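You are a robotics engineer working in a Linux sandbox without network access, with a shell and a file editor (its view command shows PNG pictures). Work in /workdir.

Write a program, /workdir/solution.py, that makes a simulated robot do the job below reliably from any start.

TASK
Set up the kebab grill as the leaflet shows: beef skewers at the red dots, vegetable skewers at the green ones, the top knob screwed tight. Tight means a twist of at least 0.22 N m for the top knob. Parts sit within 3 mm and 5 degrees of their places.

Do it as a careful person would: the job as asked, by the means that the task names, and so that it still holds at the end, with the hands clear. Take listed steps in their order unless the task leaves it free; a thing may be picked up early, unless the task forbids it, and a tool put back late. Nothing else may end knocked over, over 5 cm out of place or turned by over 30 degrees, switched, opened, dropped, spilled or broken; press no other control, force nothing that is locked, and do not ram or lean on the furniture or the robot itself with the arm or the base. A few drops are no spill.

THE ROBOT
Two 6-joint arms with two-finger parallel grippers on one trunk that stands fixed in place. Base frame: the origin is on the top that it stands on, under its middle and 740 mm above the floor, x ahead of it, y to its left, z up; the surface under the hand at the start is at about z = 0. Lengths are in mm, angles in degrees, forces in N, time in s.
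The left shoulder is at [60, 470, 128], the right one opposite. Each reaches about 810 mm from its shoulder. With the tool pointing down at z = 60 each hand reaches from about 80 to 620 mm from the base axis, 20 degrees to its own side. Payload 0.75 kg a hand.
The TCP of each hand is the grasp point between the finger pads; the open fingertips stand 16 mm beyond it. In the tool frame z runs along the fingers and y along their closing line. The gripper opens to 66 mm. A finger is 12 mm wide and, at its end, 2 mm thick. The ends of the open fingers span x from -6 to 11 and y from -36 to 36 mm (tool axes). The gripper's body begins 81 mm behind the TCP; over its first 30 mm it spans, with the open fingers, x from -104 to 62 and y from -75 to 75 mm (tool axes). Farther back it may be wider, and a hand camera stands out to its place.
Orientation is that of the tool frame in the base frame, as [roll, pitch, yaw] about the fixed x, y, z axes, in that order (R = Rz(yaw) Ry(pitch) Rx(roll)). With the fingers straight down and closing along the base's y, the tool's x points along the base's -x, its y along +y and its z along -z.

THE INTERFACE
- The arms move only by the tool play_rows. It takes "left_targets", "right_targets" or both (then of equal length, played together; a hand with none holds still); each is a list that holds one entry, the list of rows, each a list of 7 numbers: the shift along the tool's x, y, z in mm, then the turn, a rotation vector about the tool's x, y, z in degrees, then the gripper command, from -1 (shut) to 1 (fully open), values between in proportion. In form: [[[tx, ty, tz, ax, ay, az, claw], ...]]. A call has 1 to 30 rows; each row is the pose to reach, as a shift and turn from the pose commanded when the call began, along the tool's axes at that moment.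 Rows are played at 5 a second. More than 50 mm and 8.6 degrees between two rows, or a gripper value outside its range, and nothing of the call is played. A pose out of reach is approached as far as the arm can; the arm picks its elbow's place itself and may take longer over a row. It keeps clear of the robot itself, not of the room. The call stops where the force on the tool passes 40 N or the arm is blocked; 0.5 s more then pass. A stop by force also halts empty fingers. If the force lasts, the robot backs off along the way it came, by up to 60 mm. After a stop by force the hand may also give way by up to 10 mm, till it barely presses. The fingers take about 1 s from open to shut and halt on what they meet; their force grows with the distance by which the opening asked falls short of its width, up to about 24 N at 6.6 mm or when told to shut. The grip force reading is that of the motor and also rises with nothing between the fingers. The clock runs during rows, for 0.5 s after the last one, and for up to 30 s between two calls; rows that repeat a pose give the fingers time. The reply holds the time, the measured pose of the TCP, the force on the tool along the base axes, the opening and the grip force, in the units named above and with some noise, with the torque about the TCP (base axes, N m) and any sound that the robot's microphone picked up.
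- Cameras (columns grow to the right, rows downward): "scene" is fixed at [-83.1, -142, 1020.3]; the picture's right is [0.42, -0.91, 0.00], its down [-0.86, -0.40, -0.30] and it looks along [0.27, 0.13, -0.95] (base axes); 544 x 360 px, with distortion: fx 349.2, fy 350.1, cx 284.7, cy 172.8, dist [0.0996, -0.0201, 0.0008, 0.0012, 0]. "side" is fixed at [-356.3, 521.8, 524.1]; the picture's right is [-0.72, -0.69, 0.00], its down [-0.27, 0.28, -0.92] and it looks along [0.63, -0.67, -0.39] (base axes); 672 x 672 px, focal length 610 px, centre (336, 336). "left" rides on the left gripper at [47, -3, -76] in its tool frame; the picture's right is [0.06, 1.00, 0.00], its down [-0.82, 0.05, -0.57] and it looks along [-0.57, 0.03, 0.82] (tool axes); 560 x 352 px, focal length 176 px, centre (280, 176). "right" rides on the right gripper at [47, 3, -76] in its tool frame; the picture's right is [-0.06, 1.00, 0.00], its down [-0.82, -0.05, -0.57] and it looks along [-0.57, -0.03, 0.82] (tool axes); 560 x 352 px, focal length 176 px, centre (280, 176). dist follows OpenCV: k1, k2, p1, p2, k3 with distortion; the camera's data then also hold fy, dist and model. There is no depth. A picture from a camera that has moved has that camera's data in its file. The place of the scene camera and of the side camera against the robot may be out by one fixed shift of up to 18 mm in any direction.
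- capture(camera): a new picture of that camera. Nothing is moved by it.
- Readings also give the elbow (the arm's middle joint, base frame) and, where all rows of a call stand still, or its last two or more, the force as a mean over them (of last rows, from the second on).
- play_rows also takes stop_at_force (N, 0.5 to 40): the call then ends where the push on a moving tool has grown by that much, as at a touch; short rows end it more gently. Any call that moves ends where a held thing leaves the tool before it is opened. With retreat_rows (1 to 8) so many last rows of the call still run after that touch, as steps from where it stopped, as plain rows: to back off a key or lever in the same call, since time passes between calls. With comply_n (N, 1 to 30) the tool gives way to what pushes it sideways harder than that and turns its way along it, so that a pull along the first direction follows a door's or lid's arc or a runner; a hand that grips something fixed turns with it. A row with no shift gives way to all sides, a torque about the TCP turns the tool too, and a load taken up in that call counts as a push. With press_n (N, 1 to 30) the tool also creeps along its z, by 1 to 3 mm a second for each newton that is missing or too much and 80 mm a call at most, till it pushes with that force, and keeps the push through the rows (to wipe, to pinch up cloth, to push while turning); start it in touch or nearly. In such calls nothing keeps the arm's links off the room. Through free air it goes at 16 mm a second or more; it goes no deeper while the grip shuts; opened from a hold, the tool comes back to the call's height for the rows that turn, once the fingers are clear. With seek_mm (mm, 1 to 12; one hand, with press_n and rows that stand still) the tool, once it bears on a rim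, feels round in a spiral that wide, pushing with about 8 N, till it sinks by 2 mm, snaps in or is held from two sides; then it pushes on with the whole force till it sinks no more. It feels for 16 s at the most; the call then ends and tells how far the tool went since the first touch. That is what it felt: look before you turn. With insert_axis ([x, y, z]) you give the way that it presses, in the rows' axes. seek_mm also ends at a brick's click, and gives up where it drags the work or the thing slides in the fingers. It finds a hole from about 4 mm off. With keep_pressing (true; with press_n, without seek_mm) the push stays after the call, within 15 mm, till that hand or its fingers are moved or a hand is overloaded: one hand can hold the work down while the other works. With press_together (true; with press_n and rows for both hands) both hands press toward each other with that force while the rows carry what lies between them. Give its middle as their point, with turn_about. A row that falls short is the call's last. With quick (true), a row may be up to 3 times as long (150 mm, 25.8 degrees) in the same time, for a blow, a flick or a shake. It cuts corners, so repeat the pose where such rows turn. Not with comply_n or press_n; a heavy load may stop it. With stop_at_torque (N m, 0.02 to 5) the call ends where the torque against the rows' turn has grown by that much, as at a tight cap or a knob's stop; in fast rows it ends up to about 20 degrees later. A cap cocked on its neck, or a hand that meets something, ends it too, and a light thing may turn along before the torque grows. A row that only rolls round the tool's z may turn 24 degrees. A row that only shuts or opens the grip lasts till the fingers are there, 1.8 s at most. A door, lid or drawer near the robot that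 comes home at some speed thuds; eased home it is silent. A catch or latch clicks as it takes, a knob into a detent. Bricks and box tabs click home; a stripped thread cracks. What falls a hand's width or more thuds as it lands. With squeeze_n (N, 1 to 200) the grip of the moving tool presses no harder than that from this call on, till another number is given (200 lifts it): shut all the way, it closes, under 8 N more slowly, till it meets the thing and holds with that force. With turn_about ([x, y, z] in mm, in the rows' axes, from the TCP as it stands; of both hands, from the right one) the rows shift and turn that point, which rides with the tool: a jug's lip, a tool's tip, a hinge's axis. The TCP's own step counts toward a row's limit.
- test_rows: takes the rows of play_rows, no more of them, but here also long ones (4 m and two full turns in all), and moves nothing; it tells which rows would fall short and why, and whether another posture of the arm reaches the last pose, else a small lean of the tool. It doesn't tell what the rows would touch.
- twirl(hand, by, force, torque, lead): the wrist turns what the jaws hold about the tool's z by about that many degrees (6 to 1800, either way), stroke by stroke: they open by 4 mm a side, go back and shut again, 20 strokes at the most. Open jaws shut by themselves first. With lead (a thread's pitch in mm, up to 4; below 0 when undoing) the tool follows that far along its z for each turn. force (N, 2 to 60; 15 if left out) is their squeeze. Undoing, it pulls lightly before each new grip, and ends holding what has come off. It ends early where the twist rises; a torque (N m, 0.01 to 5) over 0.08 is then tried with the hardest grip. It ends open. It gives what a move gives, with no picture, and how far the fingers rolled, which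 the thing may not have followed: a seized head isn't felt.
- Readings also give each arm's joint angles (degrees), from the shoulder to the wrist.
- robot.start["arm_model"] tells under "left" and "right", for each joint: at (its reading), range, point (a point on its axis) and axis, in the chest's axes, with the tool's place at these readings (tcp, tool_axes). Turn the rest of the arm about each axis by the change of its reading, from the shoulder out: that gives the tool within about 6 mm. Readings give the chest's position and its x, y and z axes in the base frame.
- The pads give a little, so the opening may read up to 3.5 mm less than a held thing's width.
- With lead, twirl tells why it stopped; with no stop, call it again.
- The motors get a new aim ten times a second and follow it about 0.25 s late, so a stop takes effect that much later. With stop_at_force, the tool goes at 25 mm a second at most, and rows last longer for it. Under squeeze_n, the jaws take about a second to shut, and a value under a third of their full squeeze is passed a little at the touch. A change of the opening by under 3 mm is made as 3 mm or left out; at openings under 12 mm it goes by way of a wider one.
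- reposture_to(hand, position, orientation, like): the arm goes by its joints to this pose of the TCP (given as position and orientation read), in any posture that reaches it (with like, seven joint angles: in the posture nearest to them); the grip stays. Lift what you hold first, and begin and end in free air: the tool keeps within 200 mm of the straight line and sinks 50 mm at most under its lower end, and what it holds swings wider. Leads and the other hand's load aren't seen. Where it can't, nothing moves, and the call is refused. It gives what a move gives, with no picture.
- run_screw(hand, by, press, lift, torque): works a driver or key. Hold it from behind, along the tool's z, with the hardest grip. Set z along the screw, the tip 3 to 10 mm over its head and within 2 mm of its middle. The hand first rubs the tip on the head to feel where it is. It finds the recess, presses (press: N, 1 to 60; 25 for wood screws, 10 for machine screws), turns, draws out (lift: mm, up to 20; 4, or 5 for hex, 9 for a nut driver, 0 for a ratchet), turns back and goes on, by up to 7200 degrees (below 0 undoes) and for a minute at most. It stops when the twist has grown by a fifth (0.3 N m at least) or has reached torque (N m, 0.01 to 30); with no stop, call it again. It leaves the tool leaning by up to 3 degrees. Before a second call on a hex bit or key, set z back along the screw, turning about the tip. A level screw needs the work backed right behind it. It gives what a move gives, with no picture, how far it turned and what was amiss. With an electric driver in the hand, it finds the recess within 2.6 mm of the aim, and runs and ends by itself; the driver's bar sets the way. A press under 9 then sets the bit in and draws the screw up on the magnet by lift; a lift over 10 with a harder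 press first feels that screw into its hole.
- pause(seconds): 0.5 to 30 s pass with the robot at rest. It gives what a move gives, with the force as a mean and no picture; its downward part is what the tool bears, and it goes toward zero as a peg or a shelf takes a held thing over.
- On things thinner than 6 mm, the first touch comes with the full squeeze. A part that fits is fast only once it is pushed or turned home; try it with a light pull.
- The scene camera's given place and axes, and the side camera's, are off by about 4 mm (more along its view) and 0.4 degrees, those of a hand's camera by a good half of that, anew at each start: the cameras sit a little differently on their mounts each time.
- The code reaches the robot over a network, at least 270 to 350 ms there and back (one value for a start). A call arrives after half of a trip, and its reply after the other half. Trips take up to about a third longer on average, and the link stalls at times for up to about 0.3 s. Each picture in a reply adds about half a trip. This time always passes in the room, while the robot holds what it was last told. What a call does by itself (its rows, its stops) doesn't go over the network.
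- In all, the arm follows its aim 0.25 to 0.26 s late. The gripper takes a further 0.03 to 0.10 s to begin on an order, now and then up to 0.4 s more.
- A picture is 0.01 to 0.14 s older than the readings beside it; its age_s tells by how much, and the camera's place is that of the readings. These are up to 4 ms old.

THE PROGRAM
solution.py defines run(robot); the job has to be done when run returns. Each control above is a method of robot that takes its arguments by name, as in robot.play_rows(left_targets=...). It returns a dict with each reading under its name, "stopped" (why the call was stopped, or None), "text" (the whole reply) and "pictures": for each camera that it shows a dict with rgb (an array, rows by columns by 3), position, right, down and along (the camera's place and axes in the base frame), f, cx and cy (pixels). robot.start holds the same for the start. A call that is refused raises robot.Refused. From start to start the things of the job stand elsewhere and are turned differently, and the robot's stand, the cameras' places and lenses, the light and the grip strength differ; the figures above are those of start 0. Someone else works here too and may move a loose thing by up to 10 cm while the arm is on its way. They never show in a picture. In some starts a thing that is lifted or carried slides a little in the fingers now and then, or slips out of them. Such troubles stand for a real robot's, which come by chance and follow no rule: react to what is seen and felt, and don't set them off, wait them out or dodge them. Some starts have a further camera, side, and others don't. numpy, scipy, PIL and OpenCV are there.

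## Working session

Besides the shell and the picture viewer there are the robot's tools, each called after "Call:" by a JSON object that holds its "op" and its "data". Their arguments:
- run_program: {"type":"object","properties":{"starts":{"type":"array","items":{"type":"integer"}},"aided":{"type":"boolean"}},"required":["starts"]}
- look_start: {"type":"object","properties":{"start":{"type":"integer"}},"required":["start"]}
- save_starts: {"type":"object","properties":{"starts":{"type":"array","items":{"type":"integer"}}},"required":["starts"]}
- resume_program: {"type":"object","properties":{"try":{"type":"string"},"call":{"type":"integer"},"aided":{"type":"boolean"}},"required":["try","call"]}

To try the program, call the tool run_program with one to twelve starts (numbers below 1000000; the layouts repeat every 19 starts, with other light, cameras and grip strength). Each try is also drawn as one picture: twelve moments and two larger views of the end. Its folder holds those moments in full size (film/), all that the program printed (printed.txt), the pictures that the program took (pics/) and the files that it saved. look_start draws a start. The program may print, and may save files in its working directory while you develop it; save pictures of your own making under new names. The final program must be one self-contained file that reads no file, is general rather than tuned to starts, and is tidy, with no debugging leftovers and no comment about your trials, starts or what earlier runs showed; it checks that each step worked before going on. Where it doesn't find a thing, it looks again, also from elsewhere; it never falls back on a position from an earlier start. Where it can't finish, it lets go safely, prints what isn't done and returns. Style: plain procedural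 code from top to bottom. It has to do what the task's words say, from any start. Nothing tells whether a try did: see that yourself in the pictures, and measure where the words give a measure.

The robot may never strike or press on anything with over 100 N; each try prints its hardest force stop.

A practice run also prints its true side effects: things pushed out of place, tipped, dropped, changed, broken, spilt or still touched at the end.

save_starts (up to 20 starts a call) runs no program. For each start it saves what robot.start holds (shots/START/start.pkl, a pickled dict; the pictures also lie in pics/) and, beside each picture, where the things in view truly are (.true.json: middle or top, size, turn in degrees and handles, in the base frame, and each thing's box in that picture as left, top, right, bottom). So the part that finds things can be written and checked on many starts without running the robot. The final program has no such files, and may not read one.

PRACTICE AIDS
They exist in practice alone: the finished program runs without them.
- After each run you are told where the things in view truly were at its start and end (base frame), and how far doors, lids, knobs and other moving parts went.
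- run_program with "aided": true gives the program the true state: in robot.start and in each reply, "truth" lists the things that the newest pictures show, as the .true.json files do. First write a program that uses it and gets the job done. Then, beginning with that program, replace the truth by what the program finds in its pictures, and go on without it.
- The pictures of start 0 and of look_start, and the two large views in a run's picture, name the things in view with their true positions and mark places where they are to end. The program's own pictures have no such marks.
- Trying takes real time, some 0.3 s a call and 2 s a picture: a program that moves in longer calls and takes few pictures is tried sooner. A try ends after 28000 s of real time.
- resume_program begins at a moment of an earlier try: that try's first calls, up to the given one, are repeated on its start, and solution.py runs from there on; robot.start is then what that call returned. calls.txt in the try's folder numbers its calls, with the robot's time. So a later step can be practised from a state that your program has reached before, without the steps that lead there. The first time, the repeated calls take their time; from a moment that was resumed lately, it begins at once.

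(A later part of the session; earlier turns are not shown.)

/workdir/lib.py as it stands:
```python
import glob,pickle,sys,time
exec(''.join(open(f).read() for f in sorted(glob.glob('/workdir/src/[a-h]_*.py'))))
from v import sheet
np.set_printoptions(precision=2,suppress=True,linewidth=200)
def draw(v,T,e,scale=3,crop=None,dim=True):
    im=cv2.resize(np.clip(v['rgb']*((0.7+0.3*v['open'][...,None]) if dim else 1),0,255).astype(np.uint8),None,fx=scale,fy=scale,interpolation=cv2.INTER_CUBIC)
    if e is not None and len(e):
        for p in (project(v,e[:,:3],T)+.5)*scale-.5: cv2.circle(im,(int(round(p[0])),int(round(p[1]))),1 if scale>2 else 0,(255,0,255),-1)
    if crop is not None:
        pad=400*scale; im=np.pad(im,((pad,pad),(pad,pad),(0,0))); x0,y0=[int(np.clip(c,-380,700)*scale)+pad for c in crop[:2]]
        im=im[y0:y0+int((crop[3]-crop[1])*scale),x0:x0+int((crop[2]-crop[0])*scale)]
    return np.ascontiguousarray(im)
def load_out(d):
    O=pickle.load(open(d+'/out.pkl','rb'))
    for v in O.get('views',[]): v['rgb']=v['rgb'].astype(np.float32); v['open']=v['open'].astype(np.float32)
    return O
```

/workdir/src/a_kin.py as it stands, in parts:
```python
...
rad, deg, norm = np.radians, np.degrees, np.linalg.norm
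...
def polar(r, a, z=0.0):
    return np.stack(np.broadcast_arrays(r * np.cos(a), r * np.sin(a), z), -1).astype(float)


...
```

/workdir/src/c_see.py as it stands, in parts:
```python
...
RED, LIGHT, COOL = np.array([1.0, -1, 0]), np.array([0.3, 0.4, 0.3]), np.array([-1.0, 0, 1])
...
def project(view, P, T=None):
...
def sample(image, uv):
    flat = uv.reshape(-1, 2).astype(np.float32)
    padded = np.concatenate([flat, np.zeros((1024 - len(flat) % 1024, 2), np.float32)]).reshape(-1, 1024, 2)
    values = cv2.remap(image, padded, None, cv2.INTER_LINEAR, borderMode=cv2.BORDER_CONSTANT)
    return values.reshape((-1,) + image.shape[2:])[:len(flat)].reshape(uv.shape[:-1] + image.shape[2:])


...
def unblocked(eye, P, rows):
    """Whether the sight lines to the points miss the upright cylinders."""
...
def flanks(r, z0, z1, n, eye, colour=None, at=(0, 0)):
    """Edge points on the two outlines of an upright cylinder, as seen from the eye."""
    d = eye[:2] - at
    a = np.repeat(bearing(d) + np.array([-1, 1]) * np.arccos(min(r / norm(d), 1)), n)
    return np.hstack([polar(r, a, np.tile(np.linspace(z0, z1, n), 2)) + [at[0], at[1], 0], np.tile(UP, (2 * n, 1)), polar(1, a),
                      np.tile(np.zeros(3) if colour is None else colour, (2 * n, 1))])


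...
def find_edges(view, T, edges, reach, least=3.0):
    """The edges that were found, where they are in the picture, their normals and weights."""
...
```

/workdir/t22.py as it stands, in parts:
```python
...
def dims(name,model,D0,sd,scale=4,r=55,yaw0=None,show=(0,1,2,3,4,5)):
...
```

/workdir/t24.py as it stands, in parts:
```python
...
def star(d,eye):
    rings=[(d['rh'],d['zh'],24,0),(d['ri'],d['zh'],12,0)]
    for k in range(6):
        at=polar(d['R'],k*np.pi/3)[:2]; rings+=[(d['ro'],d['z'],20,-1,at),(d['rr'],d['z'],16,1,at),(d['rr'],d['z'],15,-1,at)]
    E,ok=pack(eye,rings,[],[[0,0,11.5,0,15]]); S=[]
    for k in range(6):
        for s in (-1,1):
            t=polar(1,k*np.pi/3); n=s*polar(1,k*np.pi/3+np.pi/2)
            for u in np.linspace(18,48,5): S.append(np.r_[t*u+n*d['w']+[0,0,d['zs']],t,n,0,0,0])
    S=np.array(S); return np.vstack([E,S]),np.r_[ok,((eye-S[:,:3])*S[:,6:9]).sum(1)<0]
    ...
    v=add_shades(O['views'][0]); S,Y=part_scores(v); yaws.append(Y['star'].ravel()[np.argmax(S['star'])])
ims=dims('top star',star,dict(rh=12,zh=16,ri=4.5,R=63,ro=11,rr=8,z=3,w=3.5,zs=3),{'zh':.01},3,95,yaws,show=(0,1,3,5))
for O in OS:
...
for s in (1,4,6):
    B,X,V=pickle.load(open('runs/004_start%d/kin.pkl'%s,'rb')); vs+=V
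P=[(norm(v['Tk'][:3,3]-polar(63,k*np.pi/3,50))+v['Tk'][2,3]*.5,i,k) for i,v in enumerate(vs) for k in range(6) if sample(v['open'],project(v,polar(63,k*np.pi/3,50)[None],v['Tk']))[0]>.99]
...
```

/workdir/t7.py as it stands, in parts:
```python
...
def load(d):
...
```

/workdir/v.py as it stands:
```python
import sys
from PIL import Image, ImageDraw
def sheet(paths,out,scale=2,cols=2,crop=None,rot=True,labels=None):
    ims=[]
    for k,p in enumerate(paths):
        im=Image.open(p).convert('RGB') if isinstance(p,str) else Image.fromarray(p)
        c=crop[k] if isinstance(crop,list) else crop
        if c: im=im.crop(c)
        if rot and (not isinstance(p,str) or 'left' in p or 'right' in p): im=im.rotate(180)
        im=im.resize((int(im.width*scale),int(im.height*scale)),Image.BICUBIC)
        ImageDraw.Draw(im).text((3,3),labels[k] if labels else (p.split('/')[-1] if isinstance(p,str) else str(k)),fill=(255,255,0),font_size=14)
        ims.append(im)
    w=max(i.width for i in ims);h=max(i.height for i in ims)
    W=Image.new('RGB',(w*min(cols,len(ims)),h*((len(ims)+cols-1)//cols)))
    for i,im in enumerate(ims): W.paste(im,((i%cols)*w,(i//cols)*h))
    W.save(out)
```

View /workdir/view/a.png

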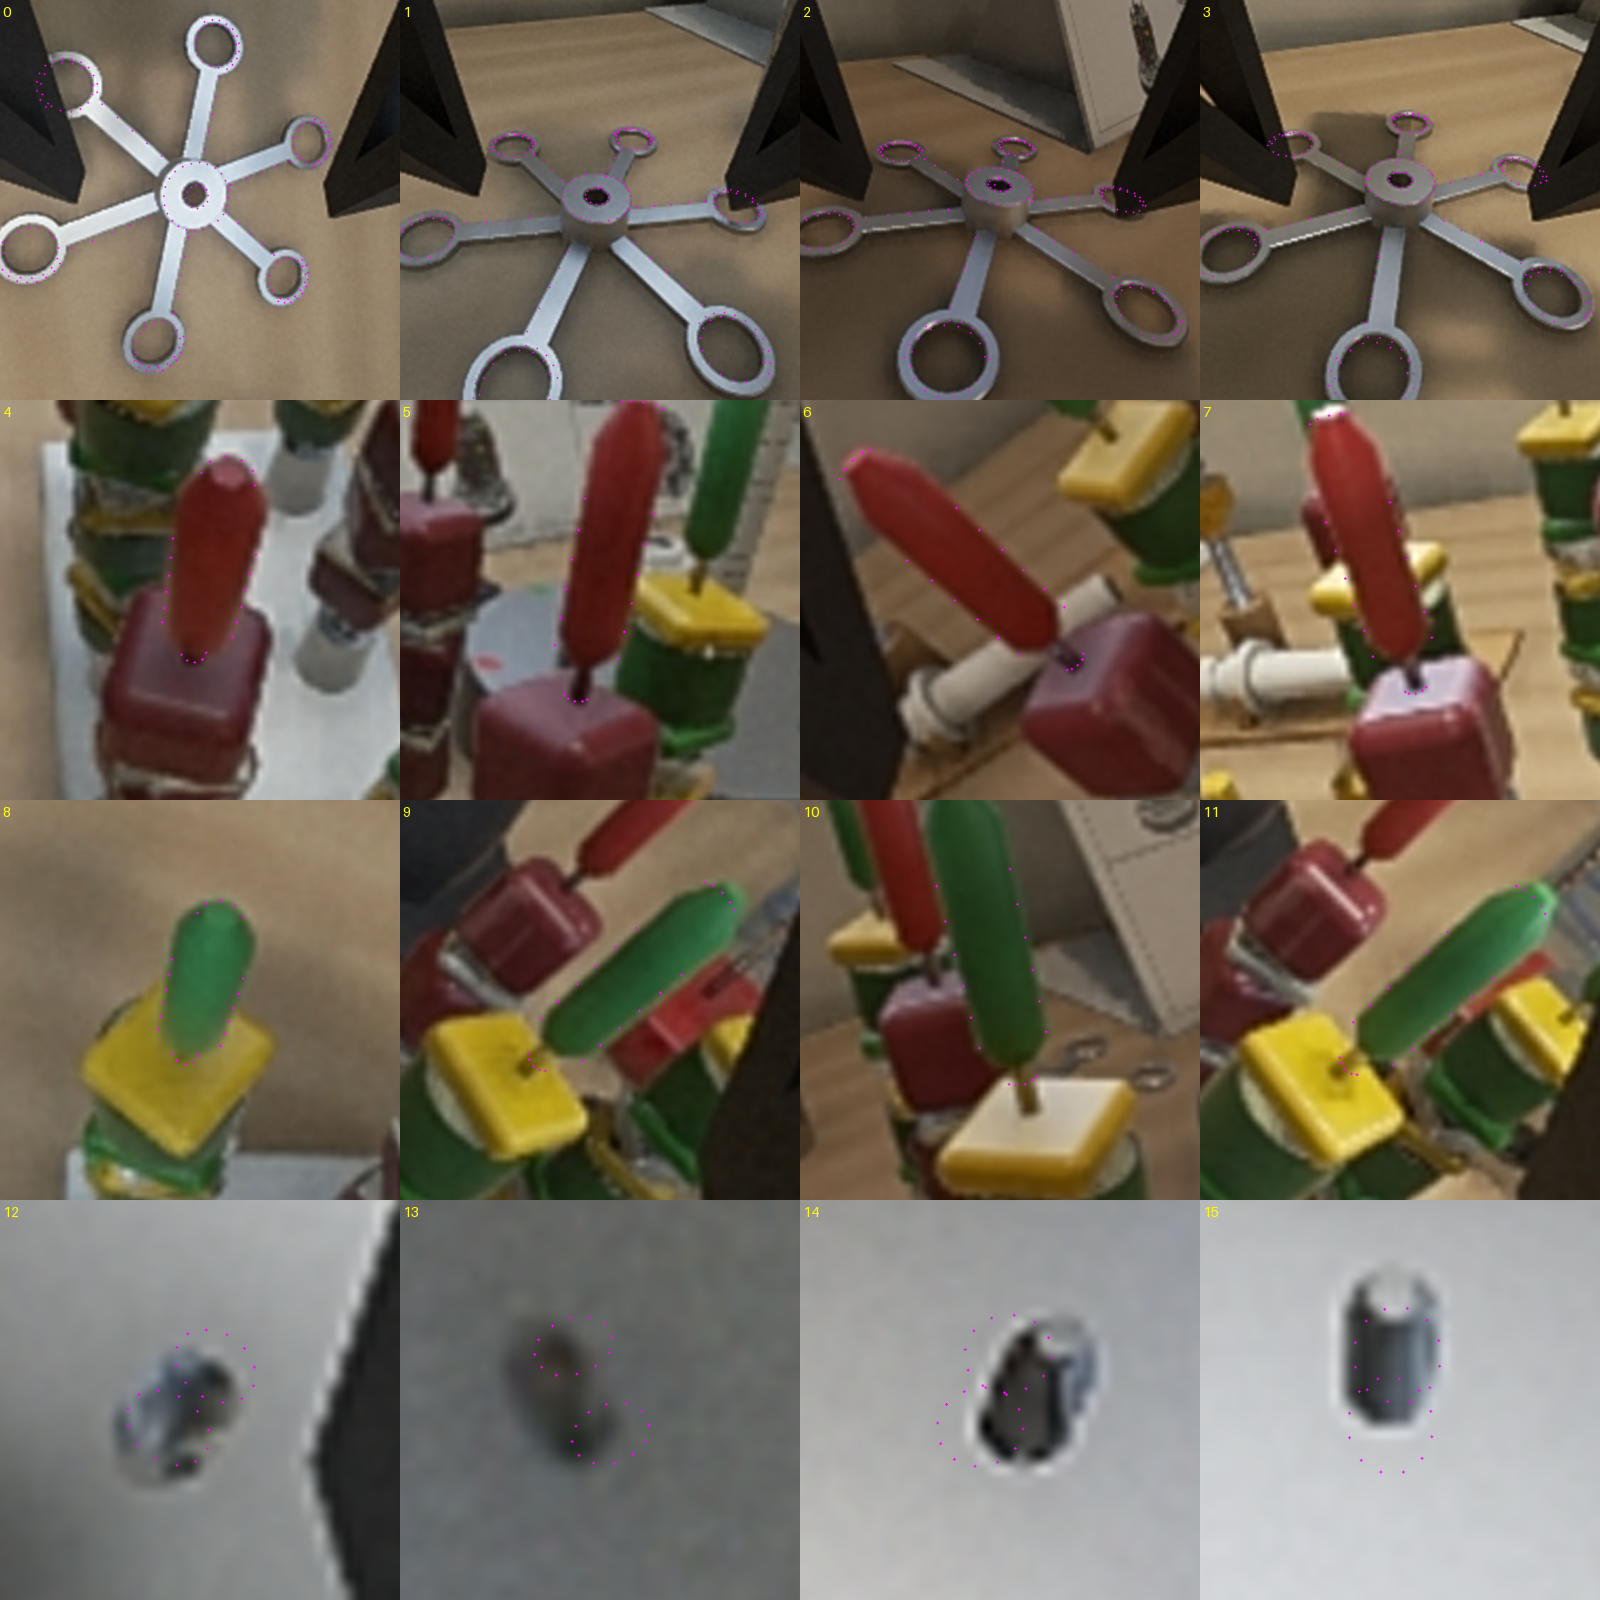

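```bash
cd /workdir && cat > t25.py <<'E'
src=open('t24.py').read(); exec(src.split("ims=dims")[0].replace("[0,0,11.5,0,15]","[0,0,12.5,0,15]"))
ims=dims('top star',star,dict(rh=13,zh=16,ri=4.5,R=62,ro=12.5,rr=9,z=3,w=4,zs=3),{'zh':.01},3,95,yaws,show=(0,1,2,4))
vs=[]
for s in (1,4,6):
    B,X,V=pickle.load(open('runs/004_start%d/kin.pkl'%s,'rb')); vs+=V
def pegs(D,eye): return np.vstack([flanks(D[2],48,54,3,eye,-LIGHT,polar(D[0],k*np.pi/3+D[1])[:2]) for k in range(6)])
D=np.array([62,0,3.7])
for it in range(4):
    R=[];J=[]
    for v in vs:
        T=v['Tk']; e=pegs(D,T[:3,3]); ok=unblocked(T[:3,3],e[:,:3],[[0,0,14,0,220]])&(sample(v['open'],project(v,e[:,:3],T))>.99)
        if not ok.any(): continue
        f,uv,n,w=find_edges(v,T,e[ok],1.5,6); idx=np.flatnonzero(ok)[[int(np.flatnonzero((e[ok][:,:3]==p).all(1))[0]) for p in f[:,:3]]]
        m=lambda D:((project(v,pegs(D,T[:3,3])[idx,:3],T)-uv)*n).sum(1)
        R.append(m(D)); J.append(np.stack([(m(D+d)-R[-1])/1e-4 for d in np.eye(3)*1e-4],1))
    R=np.concatenate(R);J=np.vstack(J); D=D-np.linalg.lstsq(J,R)[0]; print(D[0],deg(D[1]),D[2],R.std(),len(R))
sheet(ims,'view/a.png',1,4)
E
python t25.py
```

```text
top star {'rh': 12.7, 'zh': 16.0, 'ri': 4.6, 'R': 60.2, 'ro': 12.2, 'rr': 9.2, 'z': 3.4, 'w': 3.7, 'zs': 3.9} [0.95 0.78 0.95 0.72 0.45 0.38] [-2.4  2.6 -1.4 -0.  -0.6  1.4 -0.   0.  -1.   0.1  2.   0. ]
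60.514059974002755 -0.009553186872713787 3.3975755503627494 0.8803953881987177 3946
60.18581271322551 0.011256096221628289 3.4231728075852383 0.503200204041384 4153
60.14416294455604 0.010076384093109132 3.4343684680930306 0.46340527438795504 4154
60.13270037708553 0.00817959371749913 3.439311439244995 0.46021661409509174 4148
```

```bash
cd /workdir && ls -la && wc -l src/*.py lib.py fake.py
```

```text
total 74204
drwxr-xr-x  8 agent agent     4096 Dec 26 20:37 .
drwxr-xr-x 22 root  root      4096 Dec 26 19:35 ..
-rw-r--r--  1 agent agent     2690 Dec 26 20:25 fake.py
-rw-r--r--  1 agent agent     1023 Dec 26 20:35 lib.py
-rwxr-xr-x  1 agent agent      150 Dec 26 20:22 mk.sh
drwxr-xr-x  2 agent agent     4096 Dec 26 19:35 pics
drwxr-xr-x 17 agent agent     4096 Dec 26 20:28 runs
drwxr-xr-x 21 agent agent     4096 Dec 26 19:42 shots
-rw-r--r--  1 agent agent    41527 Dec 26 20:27 solution.py
drwxr-xr-x  2 agent agent     4096 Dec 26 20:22 src
drwxr-xr-x  3 agent agent     4096 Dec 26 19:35 start0
-rw-r--r--  1 agent agent     1845 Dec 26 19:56 t1.py
-rw-r--r--  1 agent agent      469 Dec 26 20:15 t10.py
-rw-r--r--  1 agent agent     3265 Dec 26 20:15 t11.py
-rw-r--r--  1 agent agent      395 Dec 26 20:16 t12.py
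-rw-r--r--  1 agent agent     1159 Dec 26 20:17 t13.py
-rw-r--r--  1 agent agent      748 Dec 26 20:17 t14.py
-rw-r--r--  1 agent agent     1966 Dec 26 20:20 t15.py
-rw-r--r--  1 agent agent      820 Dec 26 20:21 t16.py
-rw-r--r--  1 agent agent      774 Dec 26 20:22 t17.py
-rw-r--r--  1 agent agent      438 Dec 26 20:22 t18.py
-rw-r--r--  1 agent agent      702 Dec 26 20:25 t19.py
-rw-r--r--  1 agent agent      908 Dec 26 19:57 t2.py
-rw-r--r--  1 agent agent      633 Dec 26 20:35 t20.py
-rw-r--r--  1 agent agent      505 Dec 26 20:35 t21.py
-rw-r--r--  1 agent agent     3266 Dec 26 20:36 t22.py
-rw-r--r--  1 agent agent      948 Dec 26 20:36 t23.py
-rw-r--r--  1 agent agent     1879 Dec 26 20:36 t24.py
-rw-r--r--  1 agent agent     1111 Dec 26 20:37 t25.py
-rw-r--r--  1 agent agent     2306 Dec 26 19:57 t3.py
-rw-r--r--  1 agent agent     2089 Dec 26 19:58 t4.py
-rw-r--r--  1 agent agent      781 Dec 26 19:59 t5.py
-rw-r--r--  1 agent agent      373 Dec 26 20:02 t6.py
-rw-r--r--  1 agent agent     2767 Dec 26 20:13 t7.py
-rw-r--r--  1 agent agent     2120 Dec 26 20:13 t8.py
-rw-r--r--  1 agent agent     2572 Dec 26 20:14 t9.py
-rw-r--r--  1 agent agent      883 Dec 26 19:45 v.py
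drwxr-xr-x  2 agent agent     4096 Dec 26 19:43 view
-rw-r--r--  1 agent agent 37887929 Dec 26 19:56 views003.pkl
-rw-r--r--  1 agent agent 37887963 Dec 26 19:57 views003b.pkl
  113 src/a_kin.py
  149 src/b_plan.py
  159 src/c_see.py
  196 src/d_move.py
  117 src/e_cal.py
   33 src/exp2.py
   46 src/exp_common.py
  110 src/f_survey.py
  112 src/kin.py
   47 src/vis0.py
   65 src/x_cal.py
   46 src/x_data.py
   16 lib.py
   43 fake.py
 1252 total
```

```bash
cd /workdir && cat src/a_kin.py src/b_plan.py
```

```text
import numpy as np
import cv2
from scipy import ndimage
from scipy.optimize import least_squares
from scipy.spatial.transform import Rotation

# ---------------------------------------------------------------- geometry and kinematics

HANDS = ("left", "right")
OTHER = {"left": "right", "right": "left"}
SHOULDER = {"left": np.array([60.0, 470.0, 128.0]), "right": np.array([60.0, -470.0, 128.0])}
UPPER, BEND, FORE, TOOL = 305.85, np.radians(11.227), 300.0, 199.7
JOINT_LOW = np.radians([-165, -85, 27, -165, 14, -168.0])
JOINT_HIGH = np.radians([165, 66, 160, 165, 116, 168.0])
UP = np.array([0.0, 0.0, 1.0])
rad, deg, norm = np.radians, np.degrees, np.linalg.norm


def turn(axis, a):
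    """Rotations by the angles a about coordinate axis 0, 1 or 2."""
    a = np.asarray(a, float)
    i, j = (axis + 1) % 3, (axis + 2) % 3
    R = np.zeros(a.shape + (3, 3))
    R[..., axis, axis] = 1
    R[..., i, i] = R[..., j, j] = np.cos(a)
    R[..., j, i] = np.sin(a)
    R[..., i, j] = -np.sin(a)
    return R


def frame(p=(0, 0, 0), R=np.eye(3)):
    p = np.asarray(p, float)
    T = np.zeros(np.broadcast_shapes(p.shape[:-1], R.shape[:-2]) + (4, 4))
    T[..., :3, :3], T[..., :3, 3], T[..., 3, 3] = R, p, 1
    return T


def inv(T):
    return np.linalg.inv(T)


def apply(T, P):
    return np.asarray(P, float) @ np.swapaxes(T[..., :3, :3], -1, -2) + (T[:3, 3] if T.ndim == 2 else T[:, None, :3, 3])


def rotvec(R):
    return Rotation.from_matrix(R).as_rotvec()


def nudge(x):
    """Frame from a shift and a rotation vector."""
    return frame(x[:3], cv2.Rodrigues(np.array(x[3:6], float))[0])


def wrap(a, period=2 * np.pi):
    return (a + period / 2) % period - period / 2


def unit(v):
    return v / np.maximum(norm(v, axis=-1, keepdims=True), 1e-9)


def polar(r, a, z=0.0):
    return np.stack(np.broadcast_arrays(r * np.cos(a), r * np.sin(a), z), -1).astype(float)


def bearing(v):
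    return np.arctan2(v[..., 1], v[..., 0])


def chain(h, q):
    """Elbow and wrist places and the rotations of upper arm, forearm, wrist and tool."""
    q = np.asarray(q, float)
    R1 = turn(2, q[..., 0]) @ turn(1, q[..., 1])
    R2 = R1 @ turn(1, q[..., 2]) @ turn(2, q[..., 3])
    R3 = R2 @ turn(1, q[..., 4])
    elbow = SHOULDER[h] + UPPER * (R1 @ np.array([np.sin(BEND), 0, np.cos(BEND)]))
    return elbow, elbow + FORE * R2[..., 2], R1, R2, R3, R3 @ turn(2, q[..., 5])


def fk(h, q):
    _, wrist, _, _, _, R = chain(h, q)
    return frame(wrist + TOOL * R[..., 2], R)


def ik(h, T):
    """Elbow-up joint angles for tool poses; out of reach the elbow comes out straight."""
    w = T[..., :3, 3] - TOOL * T[..., :3, 2] - SHOULDER[h]
    c = np.clip(((w * w).sum(-1) - UPPER ** 2 - FORE ** 2) / (2 * UPPER * FORE), -1, 1)
    e = np.arccos(c)
    s = np.arctan2(np.hypot(w[..., 0], w[..., 1]), w[..., 2]) - np.arctan2(FORE * np.sin(e), UPPER + FORE * c)
    M = np.swapaxes(turn(2, bearing(w)) @ turn(1, s + e), -1, -2) @ T[..., :3, :3]
    return np.stack([bearing(w), s - BEND, e + BEND, np.arctan2(M[..., 1, 2], M[..., 0, 2]),
                     np.arccos(np.clip(M[..., 2, 2], -1, 1)), np.arctan2(M[..., 2, 1], -M[..., 2, 0])], -1)


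def jacobian(h, q, point=None):
    elbow, wrist, R1, R2, R3, R = chain(h, q)
    point = wrist + TOOL * R[:, 2] if point is None else point
    axes = np.array([UP, R1[:, 1], R1[:, 1], R2[:, 2], R2[:, 1], R3[:, 2]])
    at = np.array([SHOULDER[h], SHOULDER[h], elbow, wrist, wrist, wrist])
    return np.vstack([np.cross(axes, point - at).T, axes.T])


def tool_axes(azimuth, tilt, roll=0.0):
    """Tool pointing down with its tip swung toward the azimuth; at roll 0 its camera hangs underneath."""
    return turn(2, azimuth) @ turn(1, np.pi - np.asarray(tilt)) @ turn(2, roll)


def read_pose(reply, h):
    return frame(reply[h + "_position"], Rotation.from_euler("xyz", reply[h + "_orientation"], degrees=True).as_matrix())


# ---------------------------------------------------------------- clearance and path planning

arms = {h: {} for h in HANDS}
posts = {}      # name -> upright cylinders as rows of x, y, radius, foot, top
slabs = {}      # name -> (frame, half sizes) of a box
dice = np.random.default_rng(0)

BODY = np.array([[x, y, -86, 16] for x in (-10, 10) for y in np.linspace(-61, 61, 8)]
                + [[53, 0, -82, 11], [35, 0, -86, 6], [24, 0, -97, 9], [-14, 0, -117, 30], [-26, 0, -96, 16],
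                   [0, 0, -160, 42], [0, 0, -200, 42], [-55, 0, -124, 16]]
                + [[x, y, z, 19] for x, z in ((-80, -122), (-96, -113)) for y in (-10, 10)], float)
LEVERS = np.array([500, 500, 400, 150, 220, 100.0])


def hand_balls(opening):
    """Balls (x, y, z, radius) that fill the fingers and the gripper, in the tool frame."""
    rows = []
    for z in (15, 11, 6, 0, -8, -17, -28, -40, -50, -64):
        grow = min(16 - z, 62) * 24 / 62
        r = 1 + grow / 2
        wide = max((6 + grow if z > -60 else 22) - r, 0)
        rows += [[x, s * (opening / 2 + r), z, r] for x in (-wide, 0, wide) for s in (-1, 1)]
    return np.vstack([rows, BODY])


def arm_balls(h, q, balls):
    """Centres and radii of the balls of the hand and the two links, for rows of joint angles."""
    elbow, wrist, _, _, _, R = chain(h, q)
    hand = apply(frame(wrist + TOOL * R[..., 2], R), balls[:, :3])
    t = np.linspace(0, 1, 8)[None, :-1, None]
    fore = elbow[:, None] + t * (wrist - elbow)[:, None]
    upper = elbow[:, None] + t[:, 1:6] * (SHOULDER[h] - elbow)[:, None]
    return np.concatenate([hand, fore, upper], 1), np.r_[balls[:, 3], 55, 48, 32, 30, 30, 38, 42, np.full(5, 48)]


def gap_to_posts(C, radii, rows):
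    dr = np.hypot(C[..., 0, None] - rows[:, 0], C[..., 1, None] - rows[:, 1]) - rows[:, 2]
    dz = np.maximum(rows[:, 3] - C[..., 2, None], C[..., 2, None] - rows[:, 4])
    d = np.hypot(np.maximum(dr, 0), np.maximum(dz, 0)) + np.minimum(np.maximum(dr, dz), 0)
    return (d.min(-1) - radii).min(-1)


def clearance(h, q, balls=None, skip=(), floor=0.0):
    """Least gap between the arm with its load and all else, for rows of joint angles; -99 outside the joints' ranges."""
    q = np.atleast_2d(q)
    gap = np.full(len(q), -99.0)
    ok = ((q >= JOINT_LOW) & (q <= JOINT_HIGH)).all(1)
    if not ok.any():
        return gap
    if balls is None:
        balls = np.vstack([hand_balls(arms[h]["opening"]), arms[h]["load"]])
    C, radii = arm_balls(h, q[ok], balls)
    C = C.astype(np.float32)
    n = len(balls)
    least = (C[..., 2] - radii).min(1) - floor
    rows = np.array([r for name, group in posts.items() if name not in skip for r in group], np.float32)
    least = np.minimum(least, gap_to_posts(C, radii, rows))
    least = np.minimum(least, gap_to_posts(C[:, :n], radii[:n], np.array(
        [[*SHOULDER[h][:2], 108, 0, 20], [*SHOULDER[h][:2], 70, 0, 175]], np.float32)))
    for name, (T, half) in slabs.items():
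        if name not in skip:
            d = np.abs((C - T[:3, 3].astype(np.float32)) @ T[:3, :3].astype(np.float32)) - half
            least = np.minimum(least, (norm(np.maximum(d, 0), axis=-1) + np.minimum(d.max(-1), 0) - radii).min(1))
    big = np.flatnonzero(radii[:n] > 8)
    own = norm(C[:, big, None] - C[:, None, [n + 1, n + 2, n + 3, n + 4, n + 7, n + 8, n + 9, n + 10]], axis=-1)
    least = np.minimum(least, 5 * (own - radii[big, None] - 30).min((1, 2)))
    mate = OTHER[h]
    if mate not in skip:
        D, sizes = arm_balls(mate, arms[mate]["q"][None], np.vstack([hand_balls(arms[mate]["opening"]), arms[mate]["load"]]))
        D, sizes = D[0, sizes > 4].astype(np.float32), sizes[sizes > 4]
        square = (C * C).sum(-1)[..., None] + (D * D).sum(-1) - 2 * C @ D.T
        least = np.minimum(least, ((np.sqrt(np.maximum(square, 0)) - sizes).min(-1) - radii).min(1) - 15)
    gap[ok] = least
    return gap


def find_path(h, start, goal, joints_of, weights, low, high, margin=20.0):
    """Joint angles along a clear path between two configurations, or None."""
    ends = np.array([start, goal])
    slack = np.minimum(clearance(h, joints_of(ends)), margin) - 1.5

    def between(a, b, step=12.0):
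        return np.linspace(a, b, int(norm((b - a) * weights) / step) + 2)

    def clear(a, b):
        c = between(a, b)
        q = joints_of(c)
        if np.abs(np.diff(q, axis=0)).max() > 0.5:
            return False
        need = np.minimum((slack + 0.15 * norm((c[:, None] - ends) * weights, axis=-1)).min(1), margin)
        return all((clearance(h, q[k::4]) >= need[k::4]).all() for k in (2, 0, 1, 3) if k < len(q))

    route = [start, goal] if clear(start, goal) else None
    trees = [[(start, -1)], [(goal, -1)]]
    for n in range(0 if route else 500):
        tree, mate = trees[n % 2], trees[1 - n % 2]
        aim = dice.uniform(low, high)
        if n % 3:
            aim = np.clip(ends[0] + dice.uniform() * (ends[1] - ends[0]) + dice.normal(0, 130, len(aim)) / weights, low, high)
        i = int(np.argmin([norm((c - aim) * weights) for c, _ in tree]))
        aim = tree[i][0] + (aim - tree[i][0]) * min(1, dice.uniform(50, 220) / norm((aim - tree[i][0]) * weights))
        if not clear(tree[i][0], aim):
            continue
        tree.append((aim, i))
        j = int(np.argmin([norm((c - aim) * weights) for c, _ in mate]))
        if clear(aim, mate[j][0]):
            halves = []
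            for t, k in ((tree, len(tree) - 1), (mate, j)):
                halves.append([])
                while k >= 0:
                    halves[-1].append(t[k][0])
                    k = t[k][1]
            route = halves[n % 2][::-1] + halves[1 - n % 2]
            break
    if route is None:
        return None
    for _ in range(30 if len(route) > 2 else 0):
        i, j = sorted(dice.choice(len(route) - 1, 2, replace=False))
        a = route[i] + dice.uniform() * (route[i + 1] - route[i])
        b = route[j] + dice.uniform() * (route[j + 1] - route[j])
        if clear(a, b):
            route = route[:i + 1] + [a, b] + route[j + 1:]
    return joints_of(np.vstack([start] + [between(a, b, 5.0)[1:] for a, b in zip(route, route[1:])]))


def free_path(h, q, margin=20.0):
    return find_path(h, arms[h]["q"], q, lambda c: c, LEVERS, JOINT_LOW, JOINT_HIGH, margin)


def level_path(h, T, margin=20.0):
    """A path on which the tool turns about the vertical alone, so that its load stays upright."""
    now = fk(h, arms[h]["q"])
    spin = T[:3, :3] @ now[:3, :3].T
    angle = np.arctan2(spin[1, 0] - spin[0, 1], spin[0, 0] + spin[1, 1])
    lean = rotvec(turn(2, -angle) @ spin)
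    for total in (angle, angle - np.sign(angle) * 2 * np.pi):
        start, goal = np.r_[now[:3, 3], 0, 0], np.r_[T[:3, 3], total, 1]

        def joints_of(c):
            return ik(h, frame(c[:, :3], turn(2, c[:, 3]) @ Rotation.from_rotvec(c[:, 4:] * lean).as_matrix() @ now[:3, :3]))

        low = np.r_[np.minimum(start, goal)[:3] - [200, 200, 20], min(total, 0) - 1, 0]
        high = np.r_[np.maximum(start, goal)[:3] + [200, 200, 220], max(total, 0) + 1, 1]
        path = find_path(h, start, goal, joints_of, np.array([1, 1, 1, 170, 1 + 200 * norm(lean)]), low, high, margin)
        if path is not None:
            return path
    return None
```

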